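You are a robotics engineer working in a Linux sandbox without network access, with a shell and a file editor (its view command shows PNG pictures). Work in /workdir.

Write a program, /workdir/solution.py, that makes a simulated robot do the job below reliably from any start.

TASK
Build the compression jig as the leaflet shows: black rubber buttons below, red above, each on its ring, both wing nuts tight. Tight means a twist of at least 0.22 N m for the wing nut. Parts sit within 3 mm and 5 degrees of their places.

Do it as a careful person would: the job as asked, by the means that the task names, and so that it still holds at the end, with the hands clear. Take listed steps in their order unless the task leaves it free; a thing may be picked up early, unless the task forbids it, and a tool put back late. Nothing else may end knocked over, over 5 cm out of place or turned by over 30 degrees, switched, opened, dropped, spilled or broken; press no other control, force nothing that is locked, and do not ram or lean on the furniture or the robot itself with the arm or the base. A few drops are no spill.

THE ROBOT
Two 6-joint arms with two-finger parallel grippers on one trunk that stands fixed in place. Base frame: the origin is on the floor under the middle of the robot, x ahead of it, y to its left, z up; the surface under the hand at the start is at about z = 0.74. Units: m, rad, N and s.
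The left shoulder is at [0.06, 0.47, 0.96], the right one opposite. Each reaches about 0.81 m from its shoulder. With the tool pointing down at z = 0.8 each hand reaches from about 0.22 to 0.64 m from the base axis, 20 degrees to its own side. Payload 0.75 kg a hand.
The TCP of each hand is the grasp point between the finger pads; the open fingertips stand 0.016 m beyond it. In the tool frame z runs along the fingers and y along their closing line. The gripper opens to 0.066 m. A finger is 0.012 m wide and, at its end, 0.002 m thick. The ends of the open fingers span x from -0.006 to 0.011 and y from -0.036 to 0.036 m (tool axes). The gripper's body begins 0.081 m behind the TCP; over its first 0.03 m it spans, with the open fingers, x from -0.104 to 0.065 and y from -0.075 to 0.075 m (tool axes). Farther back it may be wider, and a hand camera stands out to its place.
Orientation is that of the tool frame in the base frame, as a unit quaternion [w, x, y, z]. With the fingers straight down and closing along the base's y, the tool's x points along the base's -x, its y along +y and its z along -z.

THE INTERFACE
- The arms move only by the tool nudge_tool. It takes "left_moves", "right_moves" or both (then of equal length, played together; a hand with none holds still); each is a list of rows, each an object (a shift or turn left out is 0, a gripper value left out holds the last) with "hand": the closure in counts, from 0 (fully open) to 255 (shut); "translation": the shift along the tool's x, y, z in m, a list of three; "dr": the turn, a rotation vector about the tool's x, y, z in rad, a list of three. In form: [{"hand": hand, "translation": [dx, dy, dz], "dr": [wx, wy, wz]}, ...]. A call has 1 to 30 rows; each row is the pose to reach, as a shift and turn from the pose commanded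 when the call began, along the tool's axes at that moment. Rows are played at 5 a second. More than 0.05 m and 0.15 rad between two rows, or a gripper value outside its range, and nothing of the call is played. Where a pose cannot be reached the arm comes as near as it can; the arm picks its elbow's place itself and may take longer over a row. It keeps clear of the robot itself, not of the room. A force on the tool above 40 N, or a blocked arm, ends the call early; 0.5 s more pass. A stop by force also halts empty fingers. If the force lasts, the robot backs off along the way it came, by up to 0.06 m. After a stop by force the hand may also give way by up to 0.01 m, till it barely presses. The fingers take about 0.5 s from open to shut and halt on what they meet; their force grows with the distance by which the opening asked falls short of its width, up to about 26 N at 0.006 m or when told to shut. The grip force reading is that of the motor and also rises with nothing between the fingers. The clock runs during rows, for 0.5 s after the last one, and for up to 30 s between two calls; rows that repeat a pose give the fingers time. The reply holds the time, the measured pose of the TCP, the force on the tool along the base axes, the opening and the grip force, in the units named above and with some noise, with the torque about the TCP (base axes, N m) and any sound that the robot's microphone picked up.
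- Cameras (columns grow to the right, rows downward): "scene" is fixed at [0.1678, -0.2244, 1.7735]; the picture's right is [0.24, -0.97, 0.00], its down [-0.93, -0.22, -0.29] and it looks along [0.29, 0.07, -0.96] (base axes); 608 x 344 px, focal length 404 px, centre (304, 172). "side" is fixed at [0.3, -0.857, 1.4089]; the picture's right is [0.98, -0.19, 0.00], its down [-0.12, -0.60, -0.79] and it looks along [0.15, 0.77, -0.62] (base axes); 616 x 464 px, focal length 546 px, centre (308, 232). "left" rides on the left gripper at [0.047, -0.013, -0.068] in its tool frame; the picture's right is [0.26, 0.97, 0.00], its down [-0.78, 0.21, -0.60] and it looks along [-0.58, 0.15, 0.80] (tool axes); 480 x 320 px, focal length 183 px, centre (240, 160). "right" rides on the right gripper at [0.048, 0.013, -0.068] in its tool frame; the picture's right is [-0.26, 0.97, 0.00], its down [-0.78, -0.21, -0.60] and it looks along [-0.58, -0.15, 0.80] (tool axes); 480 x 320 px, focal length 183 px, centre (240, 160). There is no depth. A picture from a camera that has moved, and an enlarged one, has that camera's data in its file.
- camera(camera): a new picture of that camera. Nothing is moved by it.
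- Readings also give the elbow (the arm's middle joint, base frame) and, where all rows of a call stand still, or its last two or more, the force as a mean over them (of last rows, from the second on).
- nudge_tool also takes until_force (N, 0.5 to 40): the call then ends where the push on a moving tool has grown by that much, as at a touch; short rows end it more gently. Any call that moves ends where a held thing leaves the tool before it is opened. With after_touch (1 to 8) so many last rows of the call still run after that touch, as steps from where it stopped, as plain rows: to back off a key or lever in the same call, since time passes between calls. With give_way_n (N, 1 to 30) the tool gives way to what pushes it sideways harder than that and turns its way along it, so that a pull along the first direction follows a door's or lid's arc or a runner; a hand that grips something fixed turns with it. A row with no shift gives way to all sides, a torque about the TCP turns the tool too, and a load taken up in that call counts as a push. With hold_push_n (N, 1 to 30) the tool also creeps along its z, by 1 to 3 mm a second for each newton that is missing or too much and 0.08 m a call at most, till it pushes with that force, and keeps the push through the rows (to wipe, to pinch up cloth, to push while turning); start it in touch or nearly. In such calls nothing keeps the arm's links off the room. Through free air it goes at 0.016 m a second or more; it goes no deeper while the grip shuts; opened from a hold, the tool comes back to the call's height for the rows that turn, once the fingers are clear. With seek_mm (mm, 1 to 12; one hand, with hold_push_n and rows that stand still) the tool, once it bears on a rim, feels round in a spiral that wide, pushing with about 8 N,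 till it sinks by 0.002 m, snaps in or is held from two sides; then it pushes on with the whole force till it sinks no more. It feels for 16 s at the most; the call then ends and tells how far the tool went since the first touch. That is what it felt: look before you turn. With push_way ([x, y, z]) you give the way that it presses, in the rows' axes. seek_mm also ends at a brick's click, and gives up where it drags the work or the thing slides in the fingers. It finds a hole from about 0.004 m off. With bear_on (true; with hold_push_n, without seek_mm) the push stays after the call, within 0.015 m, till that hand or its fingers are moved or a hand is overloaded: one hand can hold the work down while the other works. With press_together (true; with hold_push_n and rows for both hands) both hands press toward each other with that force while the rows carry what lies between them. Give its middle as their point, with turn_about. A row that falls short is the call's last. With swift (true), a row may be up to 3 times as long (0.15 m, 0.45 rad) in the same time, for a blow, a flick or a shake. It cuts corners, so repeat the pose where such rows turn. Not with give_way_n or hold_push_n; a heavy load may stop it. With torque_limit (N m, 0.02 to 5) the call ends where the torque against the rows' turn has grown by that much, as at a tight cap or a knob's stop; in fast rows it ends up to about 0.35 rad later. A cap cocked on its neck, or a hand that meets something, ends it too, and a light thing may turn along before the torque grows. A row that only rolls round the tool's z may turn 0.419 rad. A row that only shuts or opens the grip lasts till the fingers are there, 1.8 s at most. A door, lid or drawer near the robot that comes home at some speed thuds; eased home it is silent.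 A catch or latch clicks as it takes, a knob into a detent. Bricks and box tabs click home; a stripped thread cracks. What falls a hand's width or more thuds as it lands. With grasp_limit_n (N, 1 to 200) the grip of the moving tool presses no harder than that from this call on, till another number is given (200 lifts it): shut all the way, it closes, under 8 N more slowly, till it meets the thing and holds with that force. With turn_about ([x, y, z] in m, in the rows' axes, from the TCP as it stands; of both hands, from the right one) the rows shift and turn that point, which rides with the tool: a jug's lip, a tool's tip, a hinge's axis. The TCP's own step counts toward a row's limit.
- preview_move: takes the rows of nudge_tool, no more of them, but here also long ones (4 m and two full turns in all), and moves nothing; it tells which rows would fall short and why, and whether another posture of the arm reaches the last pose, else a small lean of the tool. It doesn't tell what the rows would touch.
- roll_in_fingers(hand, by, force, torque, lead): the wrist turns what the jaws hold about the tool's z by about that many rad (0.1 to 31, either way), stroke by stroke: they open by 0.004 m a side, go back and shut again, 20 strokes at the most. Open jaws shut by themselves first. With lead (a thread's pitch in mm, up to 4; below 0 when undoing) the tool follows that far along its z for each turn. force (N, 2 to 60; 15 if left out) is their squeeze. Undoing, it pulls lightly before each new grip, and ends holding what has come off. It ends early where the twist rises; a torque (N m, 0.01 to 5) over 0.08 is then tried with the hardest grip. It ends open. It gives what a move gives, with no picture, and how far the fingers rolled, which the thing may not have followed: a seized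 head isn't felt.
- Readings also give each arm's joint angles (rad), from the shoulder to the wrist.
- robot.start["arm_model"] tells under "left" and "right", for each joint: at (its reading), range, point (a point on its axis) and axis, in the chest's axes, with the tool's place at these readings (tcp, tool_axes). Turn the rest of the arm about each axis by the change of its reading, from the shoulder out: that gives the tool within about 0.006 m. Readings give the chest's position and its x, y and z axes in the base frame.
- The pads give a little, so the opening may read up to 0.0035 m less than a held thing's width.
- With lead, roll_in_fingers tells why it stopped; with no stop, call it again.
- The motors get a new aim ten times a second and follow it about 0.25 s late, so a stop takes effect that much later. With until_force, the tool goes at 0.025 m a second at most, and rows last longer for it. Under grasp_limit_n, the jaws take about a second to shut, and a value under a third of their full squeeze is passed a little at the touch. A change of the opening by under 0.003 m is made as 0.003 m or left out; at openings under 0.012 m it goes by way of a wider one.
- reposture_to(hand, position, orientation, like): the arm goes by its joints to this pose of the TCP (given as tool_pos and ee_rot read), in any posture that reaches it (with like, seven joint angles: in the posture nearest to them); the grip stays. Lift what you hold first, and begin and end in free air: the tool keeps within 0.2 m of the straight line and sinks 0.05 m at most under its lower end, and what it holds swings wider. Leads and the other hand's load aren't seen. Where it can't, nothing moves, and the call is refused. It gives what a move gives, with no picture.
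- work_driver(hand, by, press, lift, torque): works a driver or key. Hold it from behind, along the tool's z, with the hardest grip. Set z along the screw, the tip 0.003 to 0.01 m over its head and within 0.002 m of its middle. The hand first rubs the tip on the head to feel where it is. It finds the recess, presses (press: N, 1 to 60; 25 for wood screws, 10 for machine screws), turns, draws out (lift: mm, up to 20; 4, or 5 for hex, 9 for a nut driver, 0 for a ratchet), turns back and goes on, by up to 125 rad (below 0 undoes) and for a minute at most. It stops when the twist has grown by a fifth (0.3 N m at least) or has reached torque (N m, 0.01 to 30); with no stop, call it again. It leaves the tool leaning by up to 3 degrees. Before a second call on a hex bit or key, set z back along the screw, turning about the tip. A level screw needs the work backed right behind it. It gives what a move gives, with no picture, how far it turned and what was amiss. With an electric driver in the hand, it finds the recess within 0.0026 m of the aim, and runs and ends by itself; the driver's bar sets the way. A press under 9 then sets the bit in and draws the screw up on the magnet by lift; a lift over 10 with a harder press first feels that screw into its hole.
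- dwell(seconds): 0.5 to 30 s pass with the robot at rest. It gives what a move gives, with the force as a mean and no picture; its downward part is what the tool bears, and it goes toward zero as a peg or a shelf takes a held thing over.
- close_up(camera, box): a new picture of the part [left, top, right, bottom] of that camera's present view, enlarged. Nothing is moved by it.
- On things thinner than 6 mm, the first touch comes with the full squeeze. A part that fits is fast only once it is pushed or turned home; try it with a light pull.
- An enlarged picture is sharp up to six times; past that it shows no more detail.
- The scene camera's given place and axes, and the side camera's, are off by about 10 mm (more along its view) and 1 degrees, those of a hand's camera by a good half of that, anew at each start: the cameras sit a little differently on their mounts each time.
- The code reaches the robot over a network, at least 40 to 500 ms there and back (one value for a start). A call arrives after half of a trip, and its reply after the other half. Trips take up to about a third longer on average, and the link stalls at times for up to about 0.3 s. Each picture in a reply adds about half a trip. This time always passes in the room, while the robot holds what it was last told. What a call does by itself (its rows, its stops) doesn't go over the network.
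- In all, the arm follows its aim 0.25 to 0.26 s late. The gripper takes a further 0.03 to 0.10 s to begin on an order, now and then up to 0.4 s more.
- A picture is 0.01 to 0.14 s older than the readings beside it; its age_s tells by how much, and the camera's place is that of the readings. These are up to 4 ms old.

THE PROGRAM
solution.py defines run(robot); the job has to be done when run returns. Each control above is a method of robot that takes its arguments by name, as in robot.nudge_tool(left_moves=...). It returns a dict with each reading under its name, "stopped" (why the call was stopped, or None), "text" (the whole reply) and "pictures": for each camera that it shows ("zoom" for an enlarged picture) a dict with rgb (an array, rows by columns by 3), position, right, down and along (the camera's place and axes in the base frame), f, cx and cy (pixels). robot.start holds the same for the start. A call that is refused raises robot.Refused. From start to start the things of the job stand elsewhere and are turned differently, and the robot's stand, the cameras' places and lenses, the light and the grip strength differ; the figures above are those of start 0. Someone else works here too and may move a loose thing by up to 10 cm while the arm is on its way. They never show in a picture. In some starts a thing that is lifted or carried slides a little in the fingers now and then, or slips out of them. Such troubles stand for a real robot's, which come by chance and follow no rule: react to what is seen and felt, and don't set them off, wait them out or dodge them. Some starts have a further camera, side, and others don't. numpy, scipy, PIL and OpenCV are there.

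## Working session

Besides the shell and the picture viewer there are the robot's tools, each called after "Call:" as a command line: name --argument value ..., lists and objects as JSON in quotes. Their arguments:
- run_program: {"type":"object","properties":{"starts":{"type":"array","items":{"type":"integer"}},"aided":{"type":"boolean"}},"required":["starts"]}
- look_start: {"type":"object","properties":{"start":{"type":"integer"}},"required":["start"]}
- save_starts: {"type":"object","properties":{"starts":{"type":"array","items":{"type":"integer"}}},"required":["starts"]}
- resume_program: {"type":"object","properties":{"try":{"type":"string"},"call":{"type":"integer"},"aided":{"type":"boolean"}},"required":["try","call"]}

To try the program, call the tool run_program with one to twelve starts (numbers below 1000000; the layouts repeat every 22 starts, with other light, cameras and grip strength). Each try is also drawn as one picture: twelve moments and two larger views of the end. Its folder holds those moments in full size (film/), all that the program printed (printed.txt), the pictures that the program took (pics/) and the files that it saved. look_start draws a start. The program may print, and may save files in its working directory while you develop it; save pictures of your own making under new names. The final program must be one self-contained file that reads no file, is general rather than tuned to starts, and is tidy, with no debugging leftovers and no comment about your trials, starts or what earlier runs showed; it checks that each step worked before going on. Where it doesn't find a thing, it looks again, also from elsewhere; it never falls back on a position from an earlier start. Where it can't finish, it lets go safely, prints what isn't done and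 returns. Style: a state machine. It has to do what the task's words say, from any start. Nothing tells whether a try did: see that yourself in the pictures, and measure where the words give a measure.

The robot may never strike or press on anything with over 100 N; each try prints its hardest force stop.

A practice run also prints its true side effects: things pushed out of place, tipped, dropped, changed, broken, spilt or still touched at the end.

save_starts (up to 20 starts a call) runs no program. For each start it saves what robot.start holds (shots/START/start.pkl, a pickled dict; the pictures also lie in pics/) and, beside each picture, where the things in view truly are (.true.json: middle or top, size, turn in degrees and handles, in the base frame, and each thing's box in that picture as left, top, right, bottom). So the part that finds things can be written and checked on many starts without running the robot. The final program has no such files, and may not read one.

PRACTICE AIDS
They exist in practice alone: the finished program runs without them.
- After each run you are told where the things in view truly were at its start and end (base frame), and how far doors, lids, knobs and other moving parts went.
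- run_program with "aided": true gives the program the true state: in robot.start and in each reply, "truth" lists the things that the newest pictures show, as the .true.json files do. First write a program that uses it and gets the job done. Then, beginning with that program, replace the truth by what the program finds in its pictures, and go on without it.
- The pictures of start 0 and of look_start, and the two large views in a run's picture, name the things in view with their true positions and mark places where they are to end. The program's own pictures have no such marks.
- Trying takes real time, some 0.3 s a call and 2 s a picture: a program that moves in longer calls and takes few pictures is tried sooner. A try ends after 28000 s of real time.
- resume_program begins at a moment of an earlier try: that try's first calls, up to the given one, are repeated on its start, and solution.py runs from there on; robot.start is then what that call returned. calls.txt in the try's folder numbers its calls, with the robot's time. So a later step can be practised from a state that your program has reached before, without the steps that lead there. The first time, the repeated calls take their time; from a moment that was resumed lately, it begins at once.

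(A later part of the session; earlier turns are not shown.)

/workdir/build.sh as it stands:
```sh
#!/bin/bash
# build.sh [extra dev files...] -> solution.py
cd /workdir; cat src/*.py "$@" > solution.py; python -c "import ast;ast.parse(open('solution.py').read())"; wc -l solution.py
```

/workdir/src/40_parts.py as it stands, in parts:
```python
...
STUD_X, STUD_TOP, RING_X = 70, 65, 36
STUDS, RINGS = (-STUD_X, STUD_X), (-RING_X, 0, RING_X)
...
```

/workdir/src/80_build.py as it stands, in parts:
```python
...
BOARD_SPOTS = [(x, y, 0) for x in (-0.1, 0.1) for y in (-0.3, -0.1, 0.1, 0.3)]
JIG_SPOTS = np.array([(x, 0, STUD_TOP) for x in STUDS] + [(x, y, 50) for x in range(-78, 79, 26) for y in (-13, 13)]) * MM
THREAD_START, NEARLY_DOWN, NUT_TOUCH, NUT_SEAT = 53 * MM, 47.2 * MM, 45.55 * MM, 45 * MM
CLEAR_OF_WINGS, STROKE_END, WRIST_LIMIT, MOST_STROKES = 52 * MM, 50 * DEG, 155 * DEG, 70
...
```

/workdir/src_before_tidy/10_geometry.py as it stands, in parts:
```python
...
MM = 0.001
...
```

```bash
cd /workdir; python - <<'E'
def sub(f,a,b):
    s=open(f).read(); assert s.count(a)==1,(f,a,s.count(a)); open(f,'w').write(s.replace(a,b))
sub('src/80_build.py','''JIG_SPOTS = np.array([(x, 0, STUD_TOP) for x in STUDS] + [(x, y, 50) for x in range(-78, 79, 26) for y in (-13, 13)]) * MM
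''','''JIG_SPOTS = MM * np.array([*((x, 0, STUD_TOP) for x in STUDS),
                           *((x, y, 50) for x in range(-78, 79, 26) for y in (-13, 13))])
''')
E
cat src/10_geometry.py src/20_arm.py
```

```text
"""Builds the compression jig with two arms; see Builder for the state machine."""
import cv2
import numpy as np
from scipy.optimize import least_squares
from scipy.spatial import ConvexHull
from scipy.spatial.transform import Rotation

PI = np.pi
MM = 0.001
DEG = PI / 180
UP = np.array([0.0, 0.0, 1.0])
inv = np.linalg.inv
norm = np.linalg.norm


class Setback(Exception):
    """A step did not work out; the state machine recovers and looks again."""


# ---------------------------------------------------------------- geometry

def spin(axis, angle):
    """Rotations about the x, y or z axis (0, 1, 2); angle may be an array."""
    angle = np.asarray(angle, float)
    i, j = (axis + 1) % 3, (axis + 2) % 3
    R = np.zeros(angle.shape + (3, 3))
    R[..., axis, axis] = 1
    R[..., i, i] = R[..., j, j] = np.cos(angle)
    R[..., j, i] = np.sin(angle)
    R[..., i, j] = -np.sin(angle)
    return R


def rot_exp(vector):
    return Rotation.from_rotvec(vector).as_matrix()


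def rot_log(R):
    return Rotation.from_matrix(R).as_rotvec()


def pose(place=(0, 0, 0), R=np.eye(3)):
    """Homogeneous poses; place and R may be stacks."""
    place, R = np.asarray(place, float), np.asarray(R, float)
    T = np.zeros(np.broadcast_shapes(place.shape[:-1], R.shape[:-2]) + (4, 4))
    T[..., :3, :3] = R
    T[..., :3, 3] = place
    T[..., 3, 3] = 1
    return T


def carry(T, points):
    """The points of a frame T, seen from the frame that T is given in."""
    return np.asarray(points, float) @ np.swapaxes(T[..., :3, :3], -1, -2) + (
        T[:3, 3] if T.ndim == 2 else T[..., None, :3, 3])


def shifted(T, shift):
    moved = T.copy()
    moved[..., :3, 3] += shift
    return moved


def twisted(T, step):
    """T shifted by step[:3] and turned by step[3:] about its own origin."""
    return pose(T[:3, 3] + step[:3], rot_exp(step[3:]) @ T[:3, :3])


def difference(A, B):
    """The step that twisted() needs to make A out of B."""
    return np.r_[A[:3, 3] - B[:3, 3], rot_log(A[:3, :3] @ B[:3, :3].T)]


def unit(v):
    return v / (norm(v, axis=-1, keepdims=True) + 1e-12)


def wrap(angle, period=2 * PI):
    return (angle + period / 2) % period - period / 2


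def yaw_of(T):
    return np.arctan2(T[..., 1, 0], T[..., 0, 0])


def lean_of(T):
    """The angle between the z axis of T and the vertical, either way up."""
    return np.arccos(np.minimum(abs(T[..., 2, 2]), 1))


def levelled(T):
    """T turned the shortest way to where its z axis is vertical."""
    axis = T[:3, 2] * np.sign(T[2, 2] + 1e-9)
    return twisted(T, np.r_[0, 0, 0, unit(np.cross(axis, UP)) * lean_of(T)])


def proper(R):
    U, _, V = np.linalg.svd(R)
    return U @ V


def jacobian(function, x, step=1e-6):
    value = function(x)
    return value, np.array([(function(x + e * step) - value) / step for e in np.eye(len(x))]).T


# ---------------------------------------------------------------- the arms

UPPER_ARM, ELBOW_BEND, FOREARM, HAND_LENGTH = 0.30585, 0.19596, 0.300, 0.19975
LEAST_BEND = 0.16
FLANGE = spin(1, PI / 2)
DOWN = np.diag([-1.0, 1.0, -1.0])
JOINT_LOW = np.array([-2.9, -1.7, 0.12, -2.9, 0.20, -2.95])
JOINT_HIGH = np.array([2.9, 1.21, 2.9, 2.9, 2.10, 2.95])
WRIST, SHORT_REACH = [3, 4, 5], [1, 3, 4, 5]
FULL_OPENING = 0.066
FINGERTIP = np.array([3.4, 0, 15.05]) * MM
NOMINAL_MOUNT = {
    "left": pose([47.6 * MM, -12.6 * MM, -68.5 * MM],
                 proper([[.2563, -.7759, -.5765], [.9666, .2059, .1526], [0, -.5963, .8027]])),
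    "right": pose([47.4 * MM, 12.7 * MM, -67.4 * MM],
                  proper([[-.2563, -.7757, -.5767], [.9666, -.2056, -.1530], [0, -.5967, .8025]]))}


class Chain:
    """Kinematics of one arm; joint vectors and poses may be stacks."""

    def __init__(self, side):
        self.sign = 1 if side == "right" else -1
        self.shoulder = np.array([0.06, -0.47 * self.sign, 0.96])

    def links(self, q):
        """Elbow, wrist centre and tool pose."""
        q, s = np.asarray(q, float), self.sign
        heading = spin(2, s * q[..., 0])
        elbow = self.shoulder + UPPER_ARM * (heading @ spin(1, q[..., 1] + ELBOW_BEND))[..., 2]
        forearm = heading @ spin(1, q[..., 1] + q[..., 2] - PI / 2)
        wrist = elbow + FOREARM * forearm[..., 0]
        R = forearm @ spin(0, s * q[..., 3]) @ spin(1, q[..., 4]) @ spin(0, s * q[..., 5]) @ FLANGE
        return elbow, wrist, pose(wrist + HAND_LENGTH * R[..., 2], R)

    def forward(self, q):
        return self.links(q)[2]

    def inverse(self, T):
        """Joints for a tool pose, elbow up; for a pose out of reach, those that come nearest."""
        s = self.sign
        w = T[..., :3, 3] - HAND_LENGTH * T[..., :3, 2] - self.shoulder
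        d = norm(w, axis=-1)
        heading = np.arctan2(w[..., 1], w[..., 0])
        rise = np.arcsin(w[..., 2] / d)
        d = np.minimum(d, (UPPER_ARM + FOREARM) * np.cos(LEAST_BEND / 2 - 0.005))
        upper = np.arccos(np.clip((UPPER_ARM ** 2 + d * d - FOREARM ** 2) / (2 * UPPER_ARM * d), -1, 1))
        lower = np.arccos(np.clip((FOREARM ** 2 + d * d - UPPER_ARM ** 2) / (2 * FOREARM * d), -1, 1))
        lift, pitch = PI / 2 - rise - upper - ELBOW_BEND, lower - rise
        M = np.swapaxes(spin(2, heading) @ spin(1, pitch), -1, -2) @ T[..., :3, :3] @ FLANGE.T
        return np.stack([s * heading, lift, pitch + PI / 2 - lift,
                         s * np.arctan2(M[..., 1, 0], -M[..., 2, 0]),
                         np.arccos(np.clip(M[..., 0, 0], -1, 1)),
                         s * np.arctan2(M[..., 0, 1], M[..., 0, 2])], -1)

    def weight_torques(self, q, payload):
        """Roughly the torque (N m) that gravity puts on each joint."""
        elbow, wrist, tool = self.links(q + np.vstack([np.zeros(6), 1e-5 * np.eye(6)]))
        hand = tool[:, 2] @ [-0.01, 0, -0.12, 1]
        energy = 9.81 * (0.85 * elbow[:, 2] + 0.44 * wrist[:, 2] + 0.72 * hand + payload * tool[:, 2, 3])
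        return (energy[0] - energy[1:]) / 1e-5


class Slack:
    """Learns how far each soft joint rests from its aim: offset, sag under load and friction."""

    def __init__(self):
        self.state = np.array([[0, 0, 6], [0, 2.6, 15], [0, 3.8, 7.5], [0, 24, 3], [0, 14, 2], [0, 0, 3]]) * 1e-3
        spread = np.array([[2, 0, 3], [3, 1, 5], [3, 1, 3], [3, 20, 2], [3, 20, 2], [3, 0, 2]]) * 1e-3
        self.covariance = np.array([np.diag(s ** 2) for s in spread])

    @staticmethod
    def terms(torques, way):
        return np.c_[np.ones(6), torques, -way]

    def lag(self, torques, way):
        return (self.state * self.terms(torques, way)).sum(1)

    def learn(self, torques, way, lag, joints, drift):
        for j, h in zip(np.flatnonzero(joints), self.terms(torques, way)[joints]):
            P = self.covariance[j] + np.diag([drift ** 2, 1e-9, 1e-8])
            gain = P @ h / (h @ P @ h + 0.002 ** 2)
            self.state[j] += gain * np.clip(lag[j] - h @ self.state[j], -0.012, 0.012)
            self.covariance[j] = P - np.outer(gain, h @ P)


class Arm:
    """One arm. Its public poses and joints are true ones: readings plus calibrated offsets."""

    def __init__(self, robot, side):
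        self.robot, self.side, self.chain, self.slack = robot, side, Chain(side), Slack()
        self.offsets = np.zeros(6)
        self.mount = NOMINAL_MOUNT[side].copy()
        self.opening, self.payload, self.free_twists = FULL_OPENING, 0.0, [0.15]
        self.wide = robot.camera(camera=side)["pictures"][side]
        self.take(robot.start)
        self.aim = self.read.copy()
        self.aim_known = False

    # readings

    def take(self, reply):
        """Fuses the coarse joint readings with the finer reading of the tool's place."""
        self.reply = reply
        w, x, y, z = self.reading("ee_rot")
        tool = pose(self.reading("tool_pos"), Rotation.from_quat([x, y, z, w]).as_matrix())
        joints = self.reading("joint angles")[[0, 1, 3, 4, 5, 6]]
        weights = np.array([5, 5, 5, 1, 1, 1])
        miss, J = jacobian(lambda q: difference(self.chain.forward(q), tool) * weights, joints)
        self.read = joints - np.linalg.solve(J.T @ J + np.eye(6), J.T @ miss)

    def reading(self, name):
        return np.array(self.reply[f"{self.side}_{name}"], float)

    @property
    def q(self):
        return self.read + self.offsets

    @property
    def tool(self):
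        return self.chain.forward(self.q)

    @property
    def width(self):
        return float(self.reading("grip_width"))

    def reaches(self, q, margin=0.0):
        read = q - self.offsets
        stretched = q[..., 2] < ELBOW_BEND + LEAST_BEND + margin
        return ((read > JOINT_LOW) & (read < JOINT_HIGH)).all(-1) & ~stretched

    # motion

    def play(self, aims, opening=None, **options):
        """Sends joint aims as rows; returns why the robot stopped early, if it did."""
        if opening is not None:
            self.opening = float(np.clip(opening, 0, FULL_OPENING))
        counts = int(round(255 * (1 - self.opening / FULL_OPENING)))
        for first in range(0, len(aims), 30):
            batch = np.array(aims[first:first + 30])
            steps = inv(self.chain.forward(self.aim)) @ self.chain.forward(batch)
            rows = [{"translation": S[:3, 3].tolist(), "dr": rot_log(S[:3, :3]).tolist(), "hand": counts}
                    for S in steps]
            self.take(self.robot.nudge_tool(**{f"{self.side}_moves": rows}, **options))
            self.aim = batch[-1]
            if self.reply["stopped"]:
                self.aim, self.aim_known = self.read.copy(), False
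                return self.reply["stopped"]
        return None

    def aim_for(self, read, way=np.zeros(6)):
        """The aim under which the joints come to these readings when they move that way."""
        return read - self.slack.lag(self.chain.weight_torques(read, self.payload), way)

    def spaced(self, waypoints, pace, turn):
        """Joint rows from here through the waypoints, eased at the end.

        A stretched arm goes slowly, since the drag in its shoulder and elbow then reads as a great force.
        """
        knots = np.vstack([self.q, waypoints])
        dense = np.vstack([np.linspace(a, b, 8, endpoint=False) for a, b in zip(knots, knots[1:])] + [knots[-1]])
        tools = self.chain.forward(dense)
        shifts = norm(np.diff(tools[:, :3, 3], axis=0), axis=1)
        turns = norm(rot_log(np.swapaxes(tools[:-1, :3, :3], 1, 2) @ tools[1:, :3, :3]), axis=1)
        folds = abs(np.diff(dense[:, 1:3], axis=0) / [1, 1.5]).max(1)
        fold = np.interp(dense[1:, 2] - ELBOW_BEND, [0.33, 0.5, 0.65, 0.9], [0.01, 0.022, 0.06, 0.3])
        length = np.r_[0, np.cumsum(np.max([shifts / pace, turns / turn, folds / fold], axis=0) + 1e-9)]
        count = int(length[-1] + 0.6) + 1
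        steps = np.ones(count)
        steps[-1] = 0.4
        marks = np.cumsum(steps) / steps.sum() * length[-1]
        return np.array([np.interp(marks, length, dense[:, j]) for j in range(6)]).T

    def follow(self, waypoints, pace=0.03, turn=0.11, opening=None, free=True, relax=True, **options):
        """Moves through joint waypoints, leading each joint by its sag and friction."""
        start = self.read
        path = self.spaced(waypoints, pace, turn) - self.offsets
        way, aims = np.zeros(6), []
        for before, after in zip(np.vstack([start, path]), path):
            way = np.where(abs(after - before) > 1e-4, np.sign(after - before), way)
            if not aims:
                aims.append(self.aim_for(before, 0.7 * way))
            aims.append(self.aim_for(after, way))
        push = aims[-1]
        aims.append(push)
        if relax:
            aims.append(self.aim_for(path[-1]))
        known = self.aim_known
        if turn > 0.12:
            options["swift"] = True
        stopped = self.play(self.bridged(aims, turn + 0.03), opening, **options)
        blocked = (self.tool - self.chain.forward(path[-1] + self.offsets))[2, 3] > 5 * MM and self.tool[2, 3] < 0.84
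        if free and not stopped and not blocked:
            last = path[-1] - np.vstack([start, path])[max(len(path) - 3, 0)]
            moved = (last * way > 0.002) & ((self.read - start) * way > 0.001) | (last * way > 0.01)
            if known:
                drift = 0.0004 + 0.002 * min(norm(self.read - start), 1)
                self.slack.learn(self.chain.weight_torques(path[-1], self.payload), way, self.read - push, moved, drift)
            else:
                self.aim = self.aim + (self.read - path[-1]) * moved
        return stopped

    def bridged(self, aims, turn):
        """The aims, with rows added wherever a step would be too long for the robot."""
        rows, before = [], self.aim
        for aim in aims:
            step = difference(self.chain.forward(aim), self.chain.forward(before))
            count = int(max(norm(step[:3]) / 0.046, norm(step[3:]) / turn)) + 1
            rows += list(np.linspace(before, aim, count + 1)[1:])
            before = aim
        return rows

    def line(self, goal, start=None):
        """Joint waypoints for a straight move of the tool."""
        start = self.tool if start is None else start
        step = difference(goal, start)
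        count = int(max(norm(step[:3]) / 0.02, norm(step[3:]) / 0.2)) + 1
        return self.chain.inverse(np.array([twisted(start, step * k / count) for k in range(1, count + 1)]))

    def move(self, goal, **options):
        path = self.line(goal)
        if norm(difference(self.chain.forward(self.limited(path[-1])), goal)[:3]) > 12 * MM:
            raise Setback(f"the {self.side} arm cannot reach its goal")
        self.go(self.limited(path), **options)

    def limited(self, q):
        """The joints q, unwound to the side where the arm is now and kept within their ranges."""
        path = np.unwrap(np.vstack([self.q, q]), axis=0)[1:].reshape(np.shape(q))
        return np.clip(path - self.offsets, JOINT_LOW - 0.08, JOINT_HIGH + 0.08 * (np.arange(6) != 1)) + self.offsets

    def go(self, waypoints, **options):
        """Like follow, for moves that nothing should stop."""
        stopped = self.follow(waypoints, **options)
        if stopped:
            raise Setback(f"the {self.side} arm was stopped: {stopped}")

    def travel(self, goal, relief, cloud, margin, **options):
        """Goes along a line in joint space, raised so that a cloud of points on the hand clears the relief."""
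        if not self.aim_known:
            self.repose(self.q)
        end = self.chain.inverse(goal)
        line = np.linspace(self.q, end, int(abs(end - self.q).max() / 0.03) + 3)
        tools = self.chain.forward(line)
        points = carry(tools, cloud)
        clear = relief.clearance(points, coarse=True)
        near_ends = [max(clear[k], 4 * MM) + norm(points - points[k], axis=-1).max(1) / 3 for k in (0, -1)]
        lift = np.maximum(np.minimum(margin, np.minimum(*near_ends)) - clear, 0)
        way = np.r_[0, np.cumsum(norm(np.diff(points, axis=0), axis=-1).max(1))]
        lift = (lift - np.maximum(abs(way - way[:, None]) - 25 * MM, 0)).max(1)
        lift = np.minimum(np.maximum.accumulate(lift), np.maximum.accumulate(lift[::-1])[::-1])
        raised = line + wrap(self.chain.inverse(shifted(tools, lift[:, None] * UP)) - line)
        self.go(self.limited(np.vstack([raised, end])), **options)

    def repose(self, q):
        """Goes to the joints q by the robot's own move, after which the aim is known exactly."""
        aim = self.aim_for(q - self.offsets)
        T = self.chain.forward(aim)
        x, y, z, w = Rotation.from_matrix(T[:3, :3]).as_quat().tolist()
        self.take(self.robot.reposture_to(hand=self.side, position=T[:3, 3].tolist(), orientation=[w, x, y, z],
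                                          like=np.insert(aim, 2, 0).tolist()))
        self.aim, self.aim_known = aim, not self.reply["stopped"]

    def miss(self, goal, point, q=None):
        """How far a point of the tool is from where the goal puts it, and the turn that is left."""
        tool = self.chain.forward(self.q if q is None else q)
        return difference(tool @ pose(point), goal @ pose(point))

    def nudge(self, goal, point, joints, **options):
        """A small move with few joints: the sticky ones stay, at the price of a little lean."""
        weights = np.array([1, 1, 0.3, 0.004, 0.004, 0.07])
        q, chosen = self.q.copy(), np.eye(6)[joints]
        for _ in range(2):
            miss, J = jacobian(lambda x: self.miss(goal, point, q + x @ chosen) * weights, np.zeros(len(joints)))
            q -= np.linalg.solve(J.T @ J + 1e-7 * np.eye(len(joints)), J.T @ miss) @ chosen
        self.go([self.limited(q)], **options)

    def settle(self, goal, point=FINGERTIP, within=0.5 * MM, height=1.5 * MM, tries=6, **options):
        """Brings a point of the tool to where the goal puts it; the wrist does the last bit."""
        for _ in range(tries):
            miss = self.miss(goal, point)
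            if norm(miss[:2]) > 3 * MM or norm(miss[3:5]) > 1.5 * DEG:
                self.move(goal, **options)
            elif abs(miss[2]) > height:
                self.nudge(goal, point, SHORT_REACH, **options)
            elif norm(miss[:2]) > within or abs(miss[5]) > within / 0.1:
                self.nudge(shifted(goal, UP * miss[2]), point, WRIST, **options)
            else:
                break

    def roll(self, angle):
        """Turns the hand clockwise, seen from behind, with the last joint alone."""
        angles = np.linspace(0, self.chain.sign * angle, int(abs(angle) / 0.33) + 2)[1:]
        stopped = self.play(self.aim + np.outer(angles, np.eye(6)[5]), swift=True)
        if stopped:
            raise Setback(f"the {self.side} hand was stopped: {stopped}")

    def grip(self, opening, rows=3, **options):
        self.play([self.aim] * rows, opening, **options)
        return self.width

    def shut(self, force):
        """Shuts the fingers with this force, and returns their opening once they have come to rest."""
        width = self.grip(0, 1, grasp_limit_n=force)
        for _ in range(4):
            if width - self.grip(0, 1) < 0.4 * MM:
                break
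            width = self.width
        return self.width

    # pictures

    def look(self, point, radius, tool=None):
        """A picture from the hand camera, enlarged round a ball, in the frame where the tool has this pose."""
        tool = self.tool if tool is None else tool
        box = zoom_box(self.wide, carry(inv(tool @ self.mount), point), radius)
        picture = self.robot.close_up(camera=self.side, box=box)["pictures"]["zoom"]
        return View(picture, tool @ self.mount, [(finger_shapes(self.width)[1], tool)])
```

```bash
cd /workdir; sed -n 325,450p src/60_plan.py; ./build.sh; awk 'length>120' solution.py; grep -n "dbg\|open(\|imwrite\|truth\|pickle\|start [0-9]\|trial" solution.py; python - <<'E'
import ast,re
s=open('/workdir/solution.py').read(); t=ast.parse(s)
names=[n.name for n in ast.walk(t) if isinstance(n,(ast.FunctionDef,ast.ClassDef))]+[x.id for n in t.body if isinstance(n,ast.Assign) for tt in n.targets for x in ast.walk(tt) if isinstance(x,ast.Name)]
print([n for n in set(names) if len(re.findall(r'\b'+n+r'\b',s))<2])
import builtins
defined=set(names)|set(dir(builtins))|{a.asname or a.name for n in ast.walk(t) if isinstance(n,(ast.Import,ast.ImportFrom)) for a in n.names}
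local={x.id for x in ast.walk(t) if isinstance(x,ast.Name) and isinstance(x.ctx,ast.Store)}|{a.arg for x in ast.walk(t) if isinstance(x,ast.arguments) for a in x.args+x.kwonlyargs+[x.vararg,x.kwarg] if a}|{h.name for h in ast.walk(t) if isinstance(h,ast.ExceptHandler)}
print({x.id for x in ast.walk(t) if isinstance(x,ast.Name)}-defined-local)
E
```

```text
# ---------------------------------------------------------------- planning where to slide the base

def state_of(base):
    return np.array([base[0, 3], base[1, 3], yaw_of(base)])


def base_at(states):
    return pose(np.concatenate([states[..., :2], np.full_like(states[..., :1], BASE_TOP)], -1), spin(2, states[..., 2]))


def direction(angle):
    return np.stack([np.cos(angle), np.sin(angle)], -1)


def dragged(states, ends, shifts, trail):
    """States (x, y, yaw) of the base after one stud (end 1 or -1) is drawn straight; it follows like a trailer."""
    ahead = states[..., 2] + PI * (ends < 0)
    hitch = states[..., :2] + STUD_X * MM * direction(ahead) + shifts
    off = wrap(ahead - np.arctan2(shifts[..., 1], shifts[..., 0]))
    turn = 2 * np.arctan(np.tan(off / 2) * np.exp(-norm(shifts, axis=-1) / trail)) - off
    return np.concatenate([hitch - STUD_X * MM * direction(ahead + turn), (states[..., 2] + turn)[..., None]], -1)


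class Site:
    """Judges places for the base by the arms' reach, and plans drags that bring it to a good one."""

    TRAILS = (0.15, 0.11, 0.22)

    def __init__(self, arms, bench):
        self.bench, self.start = bench, state_of(bench.base.pose)
        self.shoulders = np.array([arm.chain.shoulder[:2] for arm in arms])
        self.nut_shoulder, self.plate_shoulder = self.nearest("peg"), self.nearest("risers")
        self.fixed = np.array([(*carry(t.pose, [x * MM, 0, 0])[:2], radius * MM) for t in bench.fixtures
                               for x, radius in {"risers": [(x, 29) for x in range(-66, 67, 22)],
                                                 "peg": [(0, 13)]}.get(t.kind, ())]).reshape(-1, 3)
        self.movable = [thing for thing in bench.loose if thing.kind not in STANDS]
        self.discs = np.array([(*t.place[:2], t.shape.radius) for t in self.movable]).reshape(-1, 3)

    def nearest(self, kind):
        places = [t.place[:2] for t in self.bench.fixtures if t.kind == kind] or [self.start[:2]]
        return self.shoulders[norm(self.shoulders - np.mean(places, 0), axis=1).argmin()]

    def overhang(self, states):
        local = carry(inv(self.bench.board.pose), base_at(states)[..., :3, 3])
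        return (abs(local[..., :2]) - BOARD_HALF).max(-1)

    def shortfall(self, states):
        """By how much (m) the base is too far for turning the nuts or lowering the plates, or too near an edge."""
        axis = direction(states[..., 2])
        studs = [states[..., :2] + axis * x * MM for x in STUDS]
        wrists = [states[..., :2] + axis * lean for lean in (-0.05, 0.05)]
        return np.max([*[norm(stud - self.nut_shoulder, axis=-1) - 0.578 for stud in studs],
                       *[BEAM_FRONT + 0.075 - stud[..., 0] for stud in studs],
                       np.minimum(*[norm(wrist - self.plate_shoulder, axis=-1) for wrist in wrists]) - 0.585,
                       self.overhang(states) + 0.03], axis=0)

    @staticmethod
    def gaps(states, discs):
        """Distances from the base's slab to discs (x, y, radius)."""
        offsets, axis = discs[:, :2] - states[..., None, :2], direction(states[..., None, 2])
        along, across = (offsets * axis).sum(-1), offsets[..., 0] * axis[..., 1] - offsets[..., 1] * axis[..., 0]
        return np.hypot(np.maximum(abs(along) - 0.095, 0), np.maximum(abs(across) - 0.035, 0)) - discs[:, 2]

    def sweep(self, ends, shifts, trail):
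        """States along plans of drags: plan, drag, moment."""
        states, moments = np.tile(self.start, (len(ends), 1)), []
        for k in range(ends.shape[1]):
            moments.append(dragged(states[:, None], ends[:, k, None],
                                   shifts[:, k, None] * np.linspace(0, 1, 7)[:, None], trail))
            states = moments[-1][:, -1]
        return np.stack(moments, 1)

    def cost(self, ends, shifts):
        swept = np.stack([self.sweep(ends, shifts, trail) for trail in self.TRAILS], 3)
        wanted = np.minimum(self.gaps(self.start, self.fixed) - 2 * MM, 12 * MM)
        scrape = np.maximum(wanted - self.gaps(swept, self.fixed).min((1, 2, 3)), 0).sum(-1)
        in_the_way = (self.gaps(swept, self.discs).min((1, 2, 3)) < 8 * MM).sum(-1)
        edge = np.maximum(self.overhang(swept).max((1, 2, 3)) - max(self.overhang(self.start) + 3 * MM, -0.025), 0)
        states = swept[:, :, [0, -1], 0]
        ahead = direction(states[..., 2]) * ends[..., None, None]
        hitches = states[..., :2] + ahead * STUD_X * MM
        reach = norm(hitches[..., None, :] - self.shoulders, axis=-1).max(2).min(-1)
        pushing = np.maximum(-(ahead[:, :, 0] * unit(shifts)).sum(-1) - 0.2, 0)
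        return (150 * np.maximum(self.shortfall(states[:, -1, -1]) + 10 * MM, 0) + 600 * (scrape + edge)
                + 1.2 * in_the_way + (1 + 4 * norm(shifts, axis=-1) + 6 * pushing
                                      + 8 * np.maximum(reach - 0.58, 0) + 100 * np.maximum(reach - 0.66, 0)).sum(1))

    def plans(self, chance):
        """Plans of one to three drags, the best first: ends, shifts and the states that the base goes through."""
        found = []
        for count in (1, 2, 3):
            ends, shifts = chance.choice([-1, 1], (900, count)), chance.normal(0, 0.08, (900, count, 2))
            for scatter in (0.04, 0.025, 0.015, 0.01, 0.005, 0.003):
                best = np.repeat(self.cost(ends, shifts).argsort()[:25], 16)
                noise = chance.normal(0, scatter, (len(best), count, 2))
                noise[::16] = 0
                ends, shifts = ends[best], shifts[best] + noise
            cost = self.cost(ends, shifts)
            found += [(cost[k], ends[k], shifts[k]) for k in cost.argsort()[:40:10]]
        return [(ends, shifts, np.vstack([self.sweep(ends[None], shifts[None], t).reshape(-1, 3) for t in self.TRAILS]))
                for _, ends, shifts in sorted(found, key=lambda plan: plan[0])]

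    def in_the_way(self, states):
        return [t for t, gap in zip(self.movable, self.gaps(states, self.discs).min(0)) if gap < 8 * MM]

    def stud_hold(self, arms, end, shift):
        """The arm and tool pose with which a stud can be gripped and drawn all the way, or None."""
        first = base_at(self.start) @ pose([end * STUD_X * MM, 0, 0])
        tools, totals = STUD_GRIP.candidates(first[None], LEANS)[0], []
        reliefs = []
        for share in (0, 0.5, 1):
            base = Thing("base", base_at(dragged(self.start, end, share * shift, self.TRAILS[0])))
            stack = [Thing(seat.kind, base.pose @ seat.pose) for seat in self.bench.built]
            reliefs.append((share, Relief(self.bench.furniture() + self.bench.loose + [base] + stack)))
        for arm in arms:
            raised = STUD_GRIP.rate(arm, tools, reliefs[0][1], 75 * MM)[1]
            cost = sum(STUD_GRIP.rate(arm, shifted(raised, np.r_[share * shift, 0]), relief, 75 * MM)[0]
                       for share, relief in reliefs)
            rolls = [arm.chain.inverse(shifted(raised, np.r_[share * shift, 0]))[:, 5] for share in (0, 1)]
            cost += 1.5 * abs(raised[:, :2, 0] @ unit(shift)) + np.where(abs(rolls[0] - rolls[1]) < 2, 0, np.inf)
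            totals.append((cost.min(), len(totals), arm, raised[cost.argmin()]))
        return min(totals)[2:] if np.isfinite(min(totals)[0]) else None
2465 solution.py
[]
set()
```

```bash
cd /workdir; ./build.sh; cp solution.py clean_v2.py; cp -r src src_v2
```

```text
2465 solution.py
```

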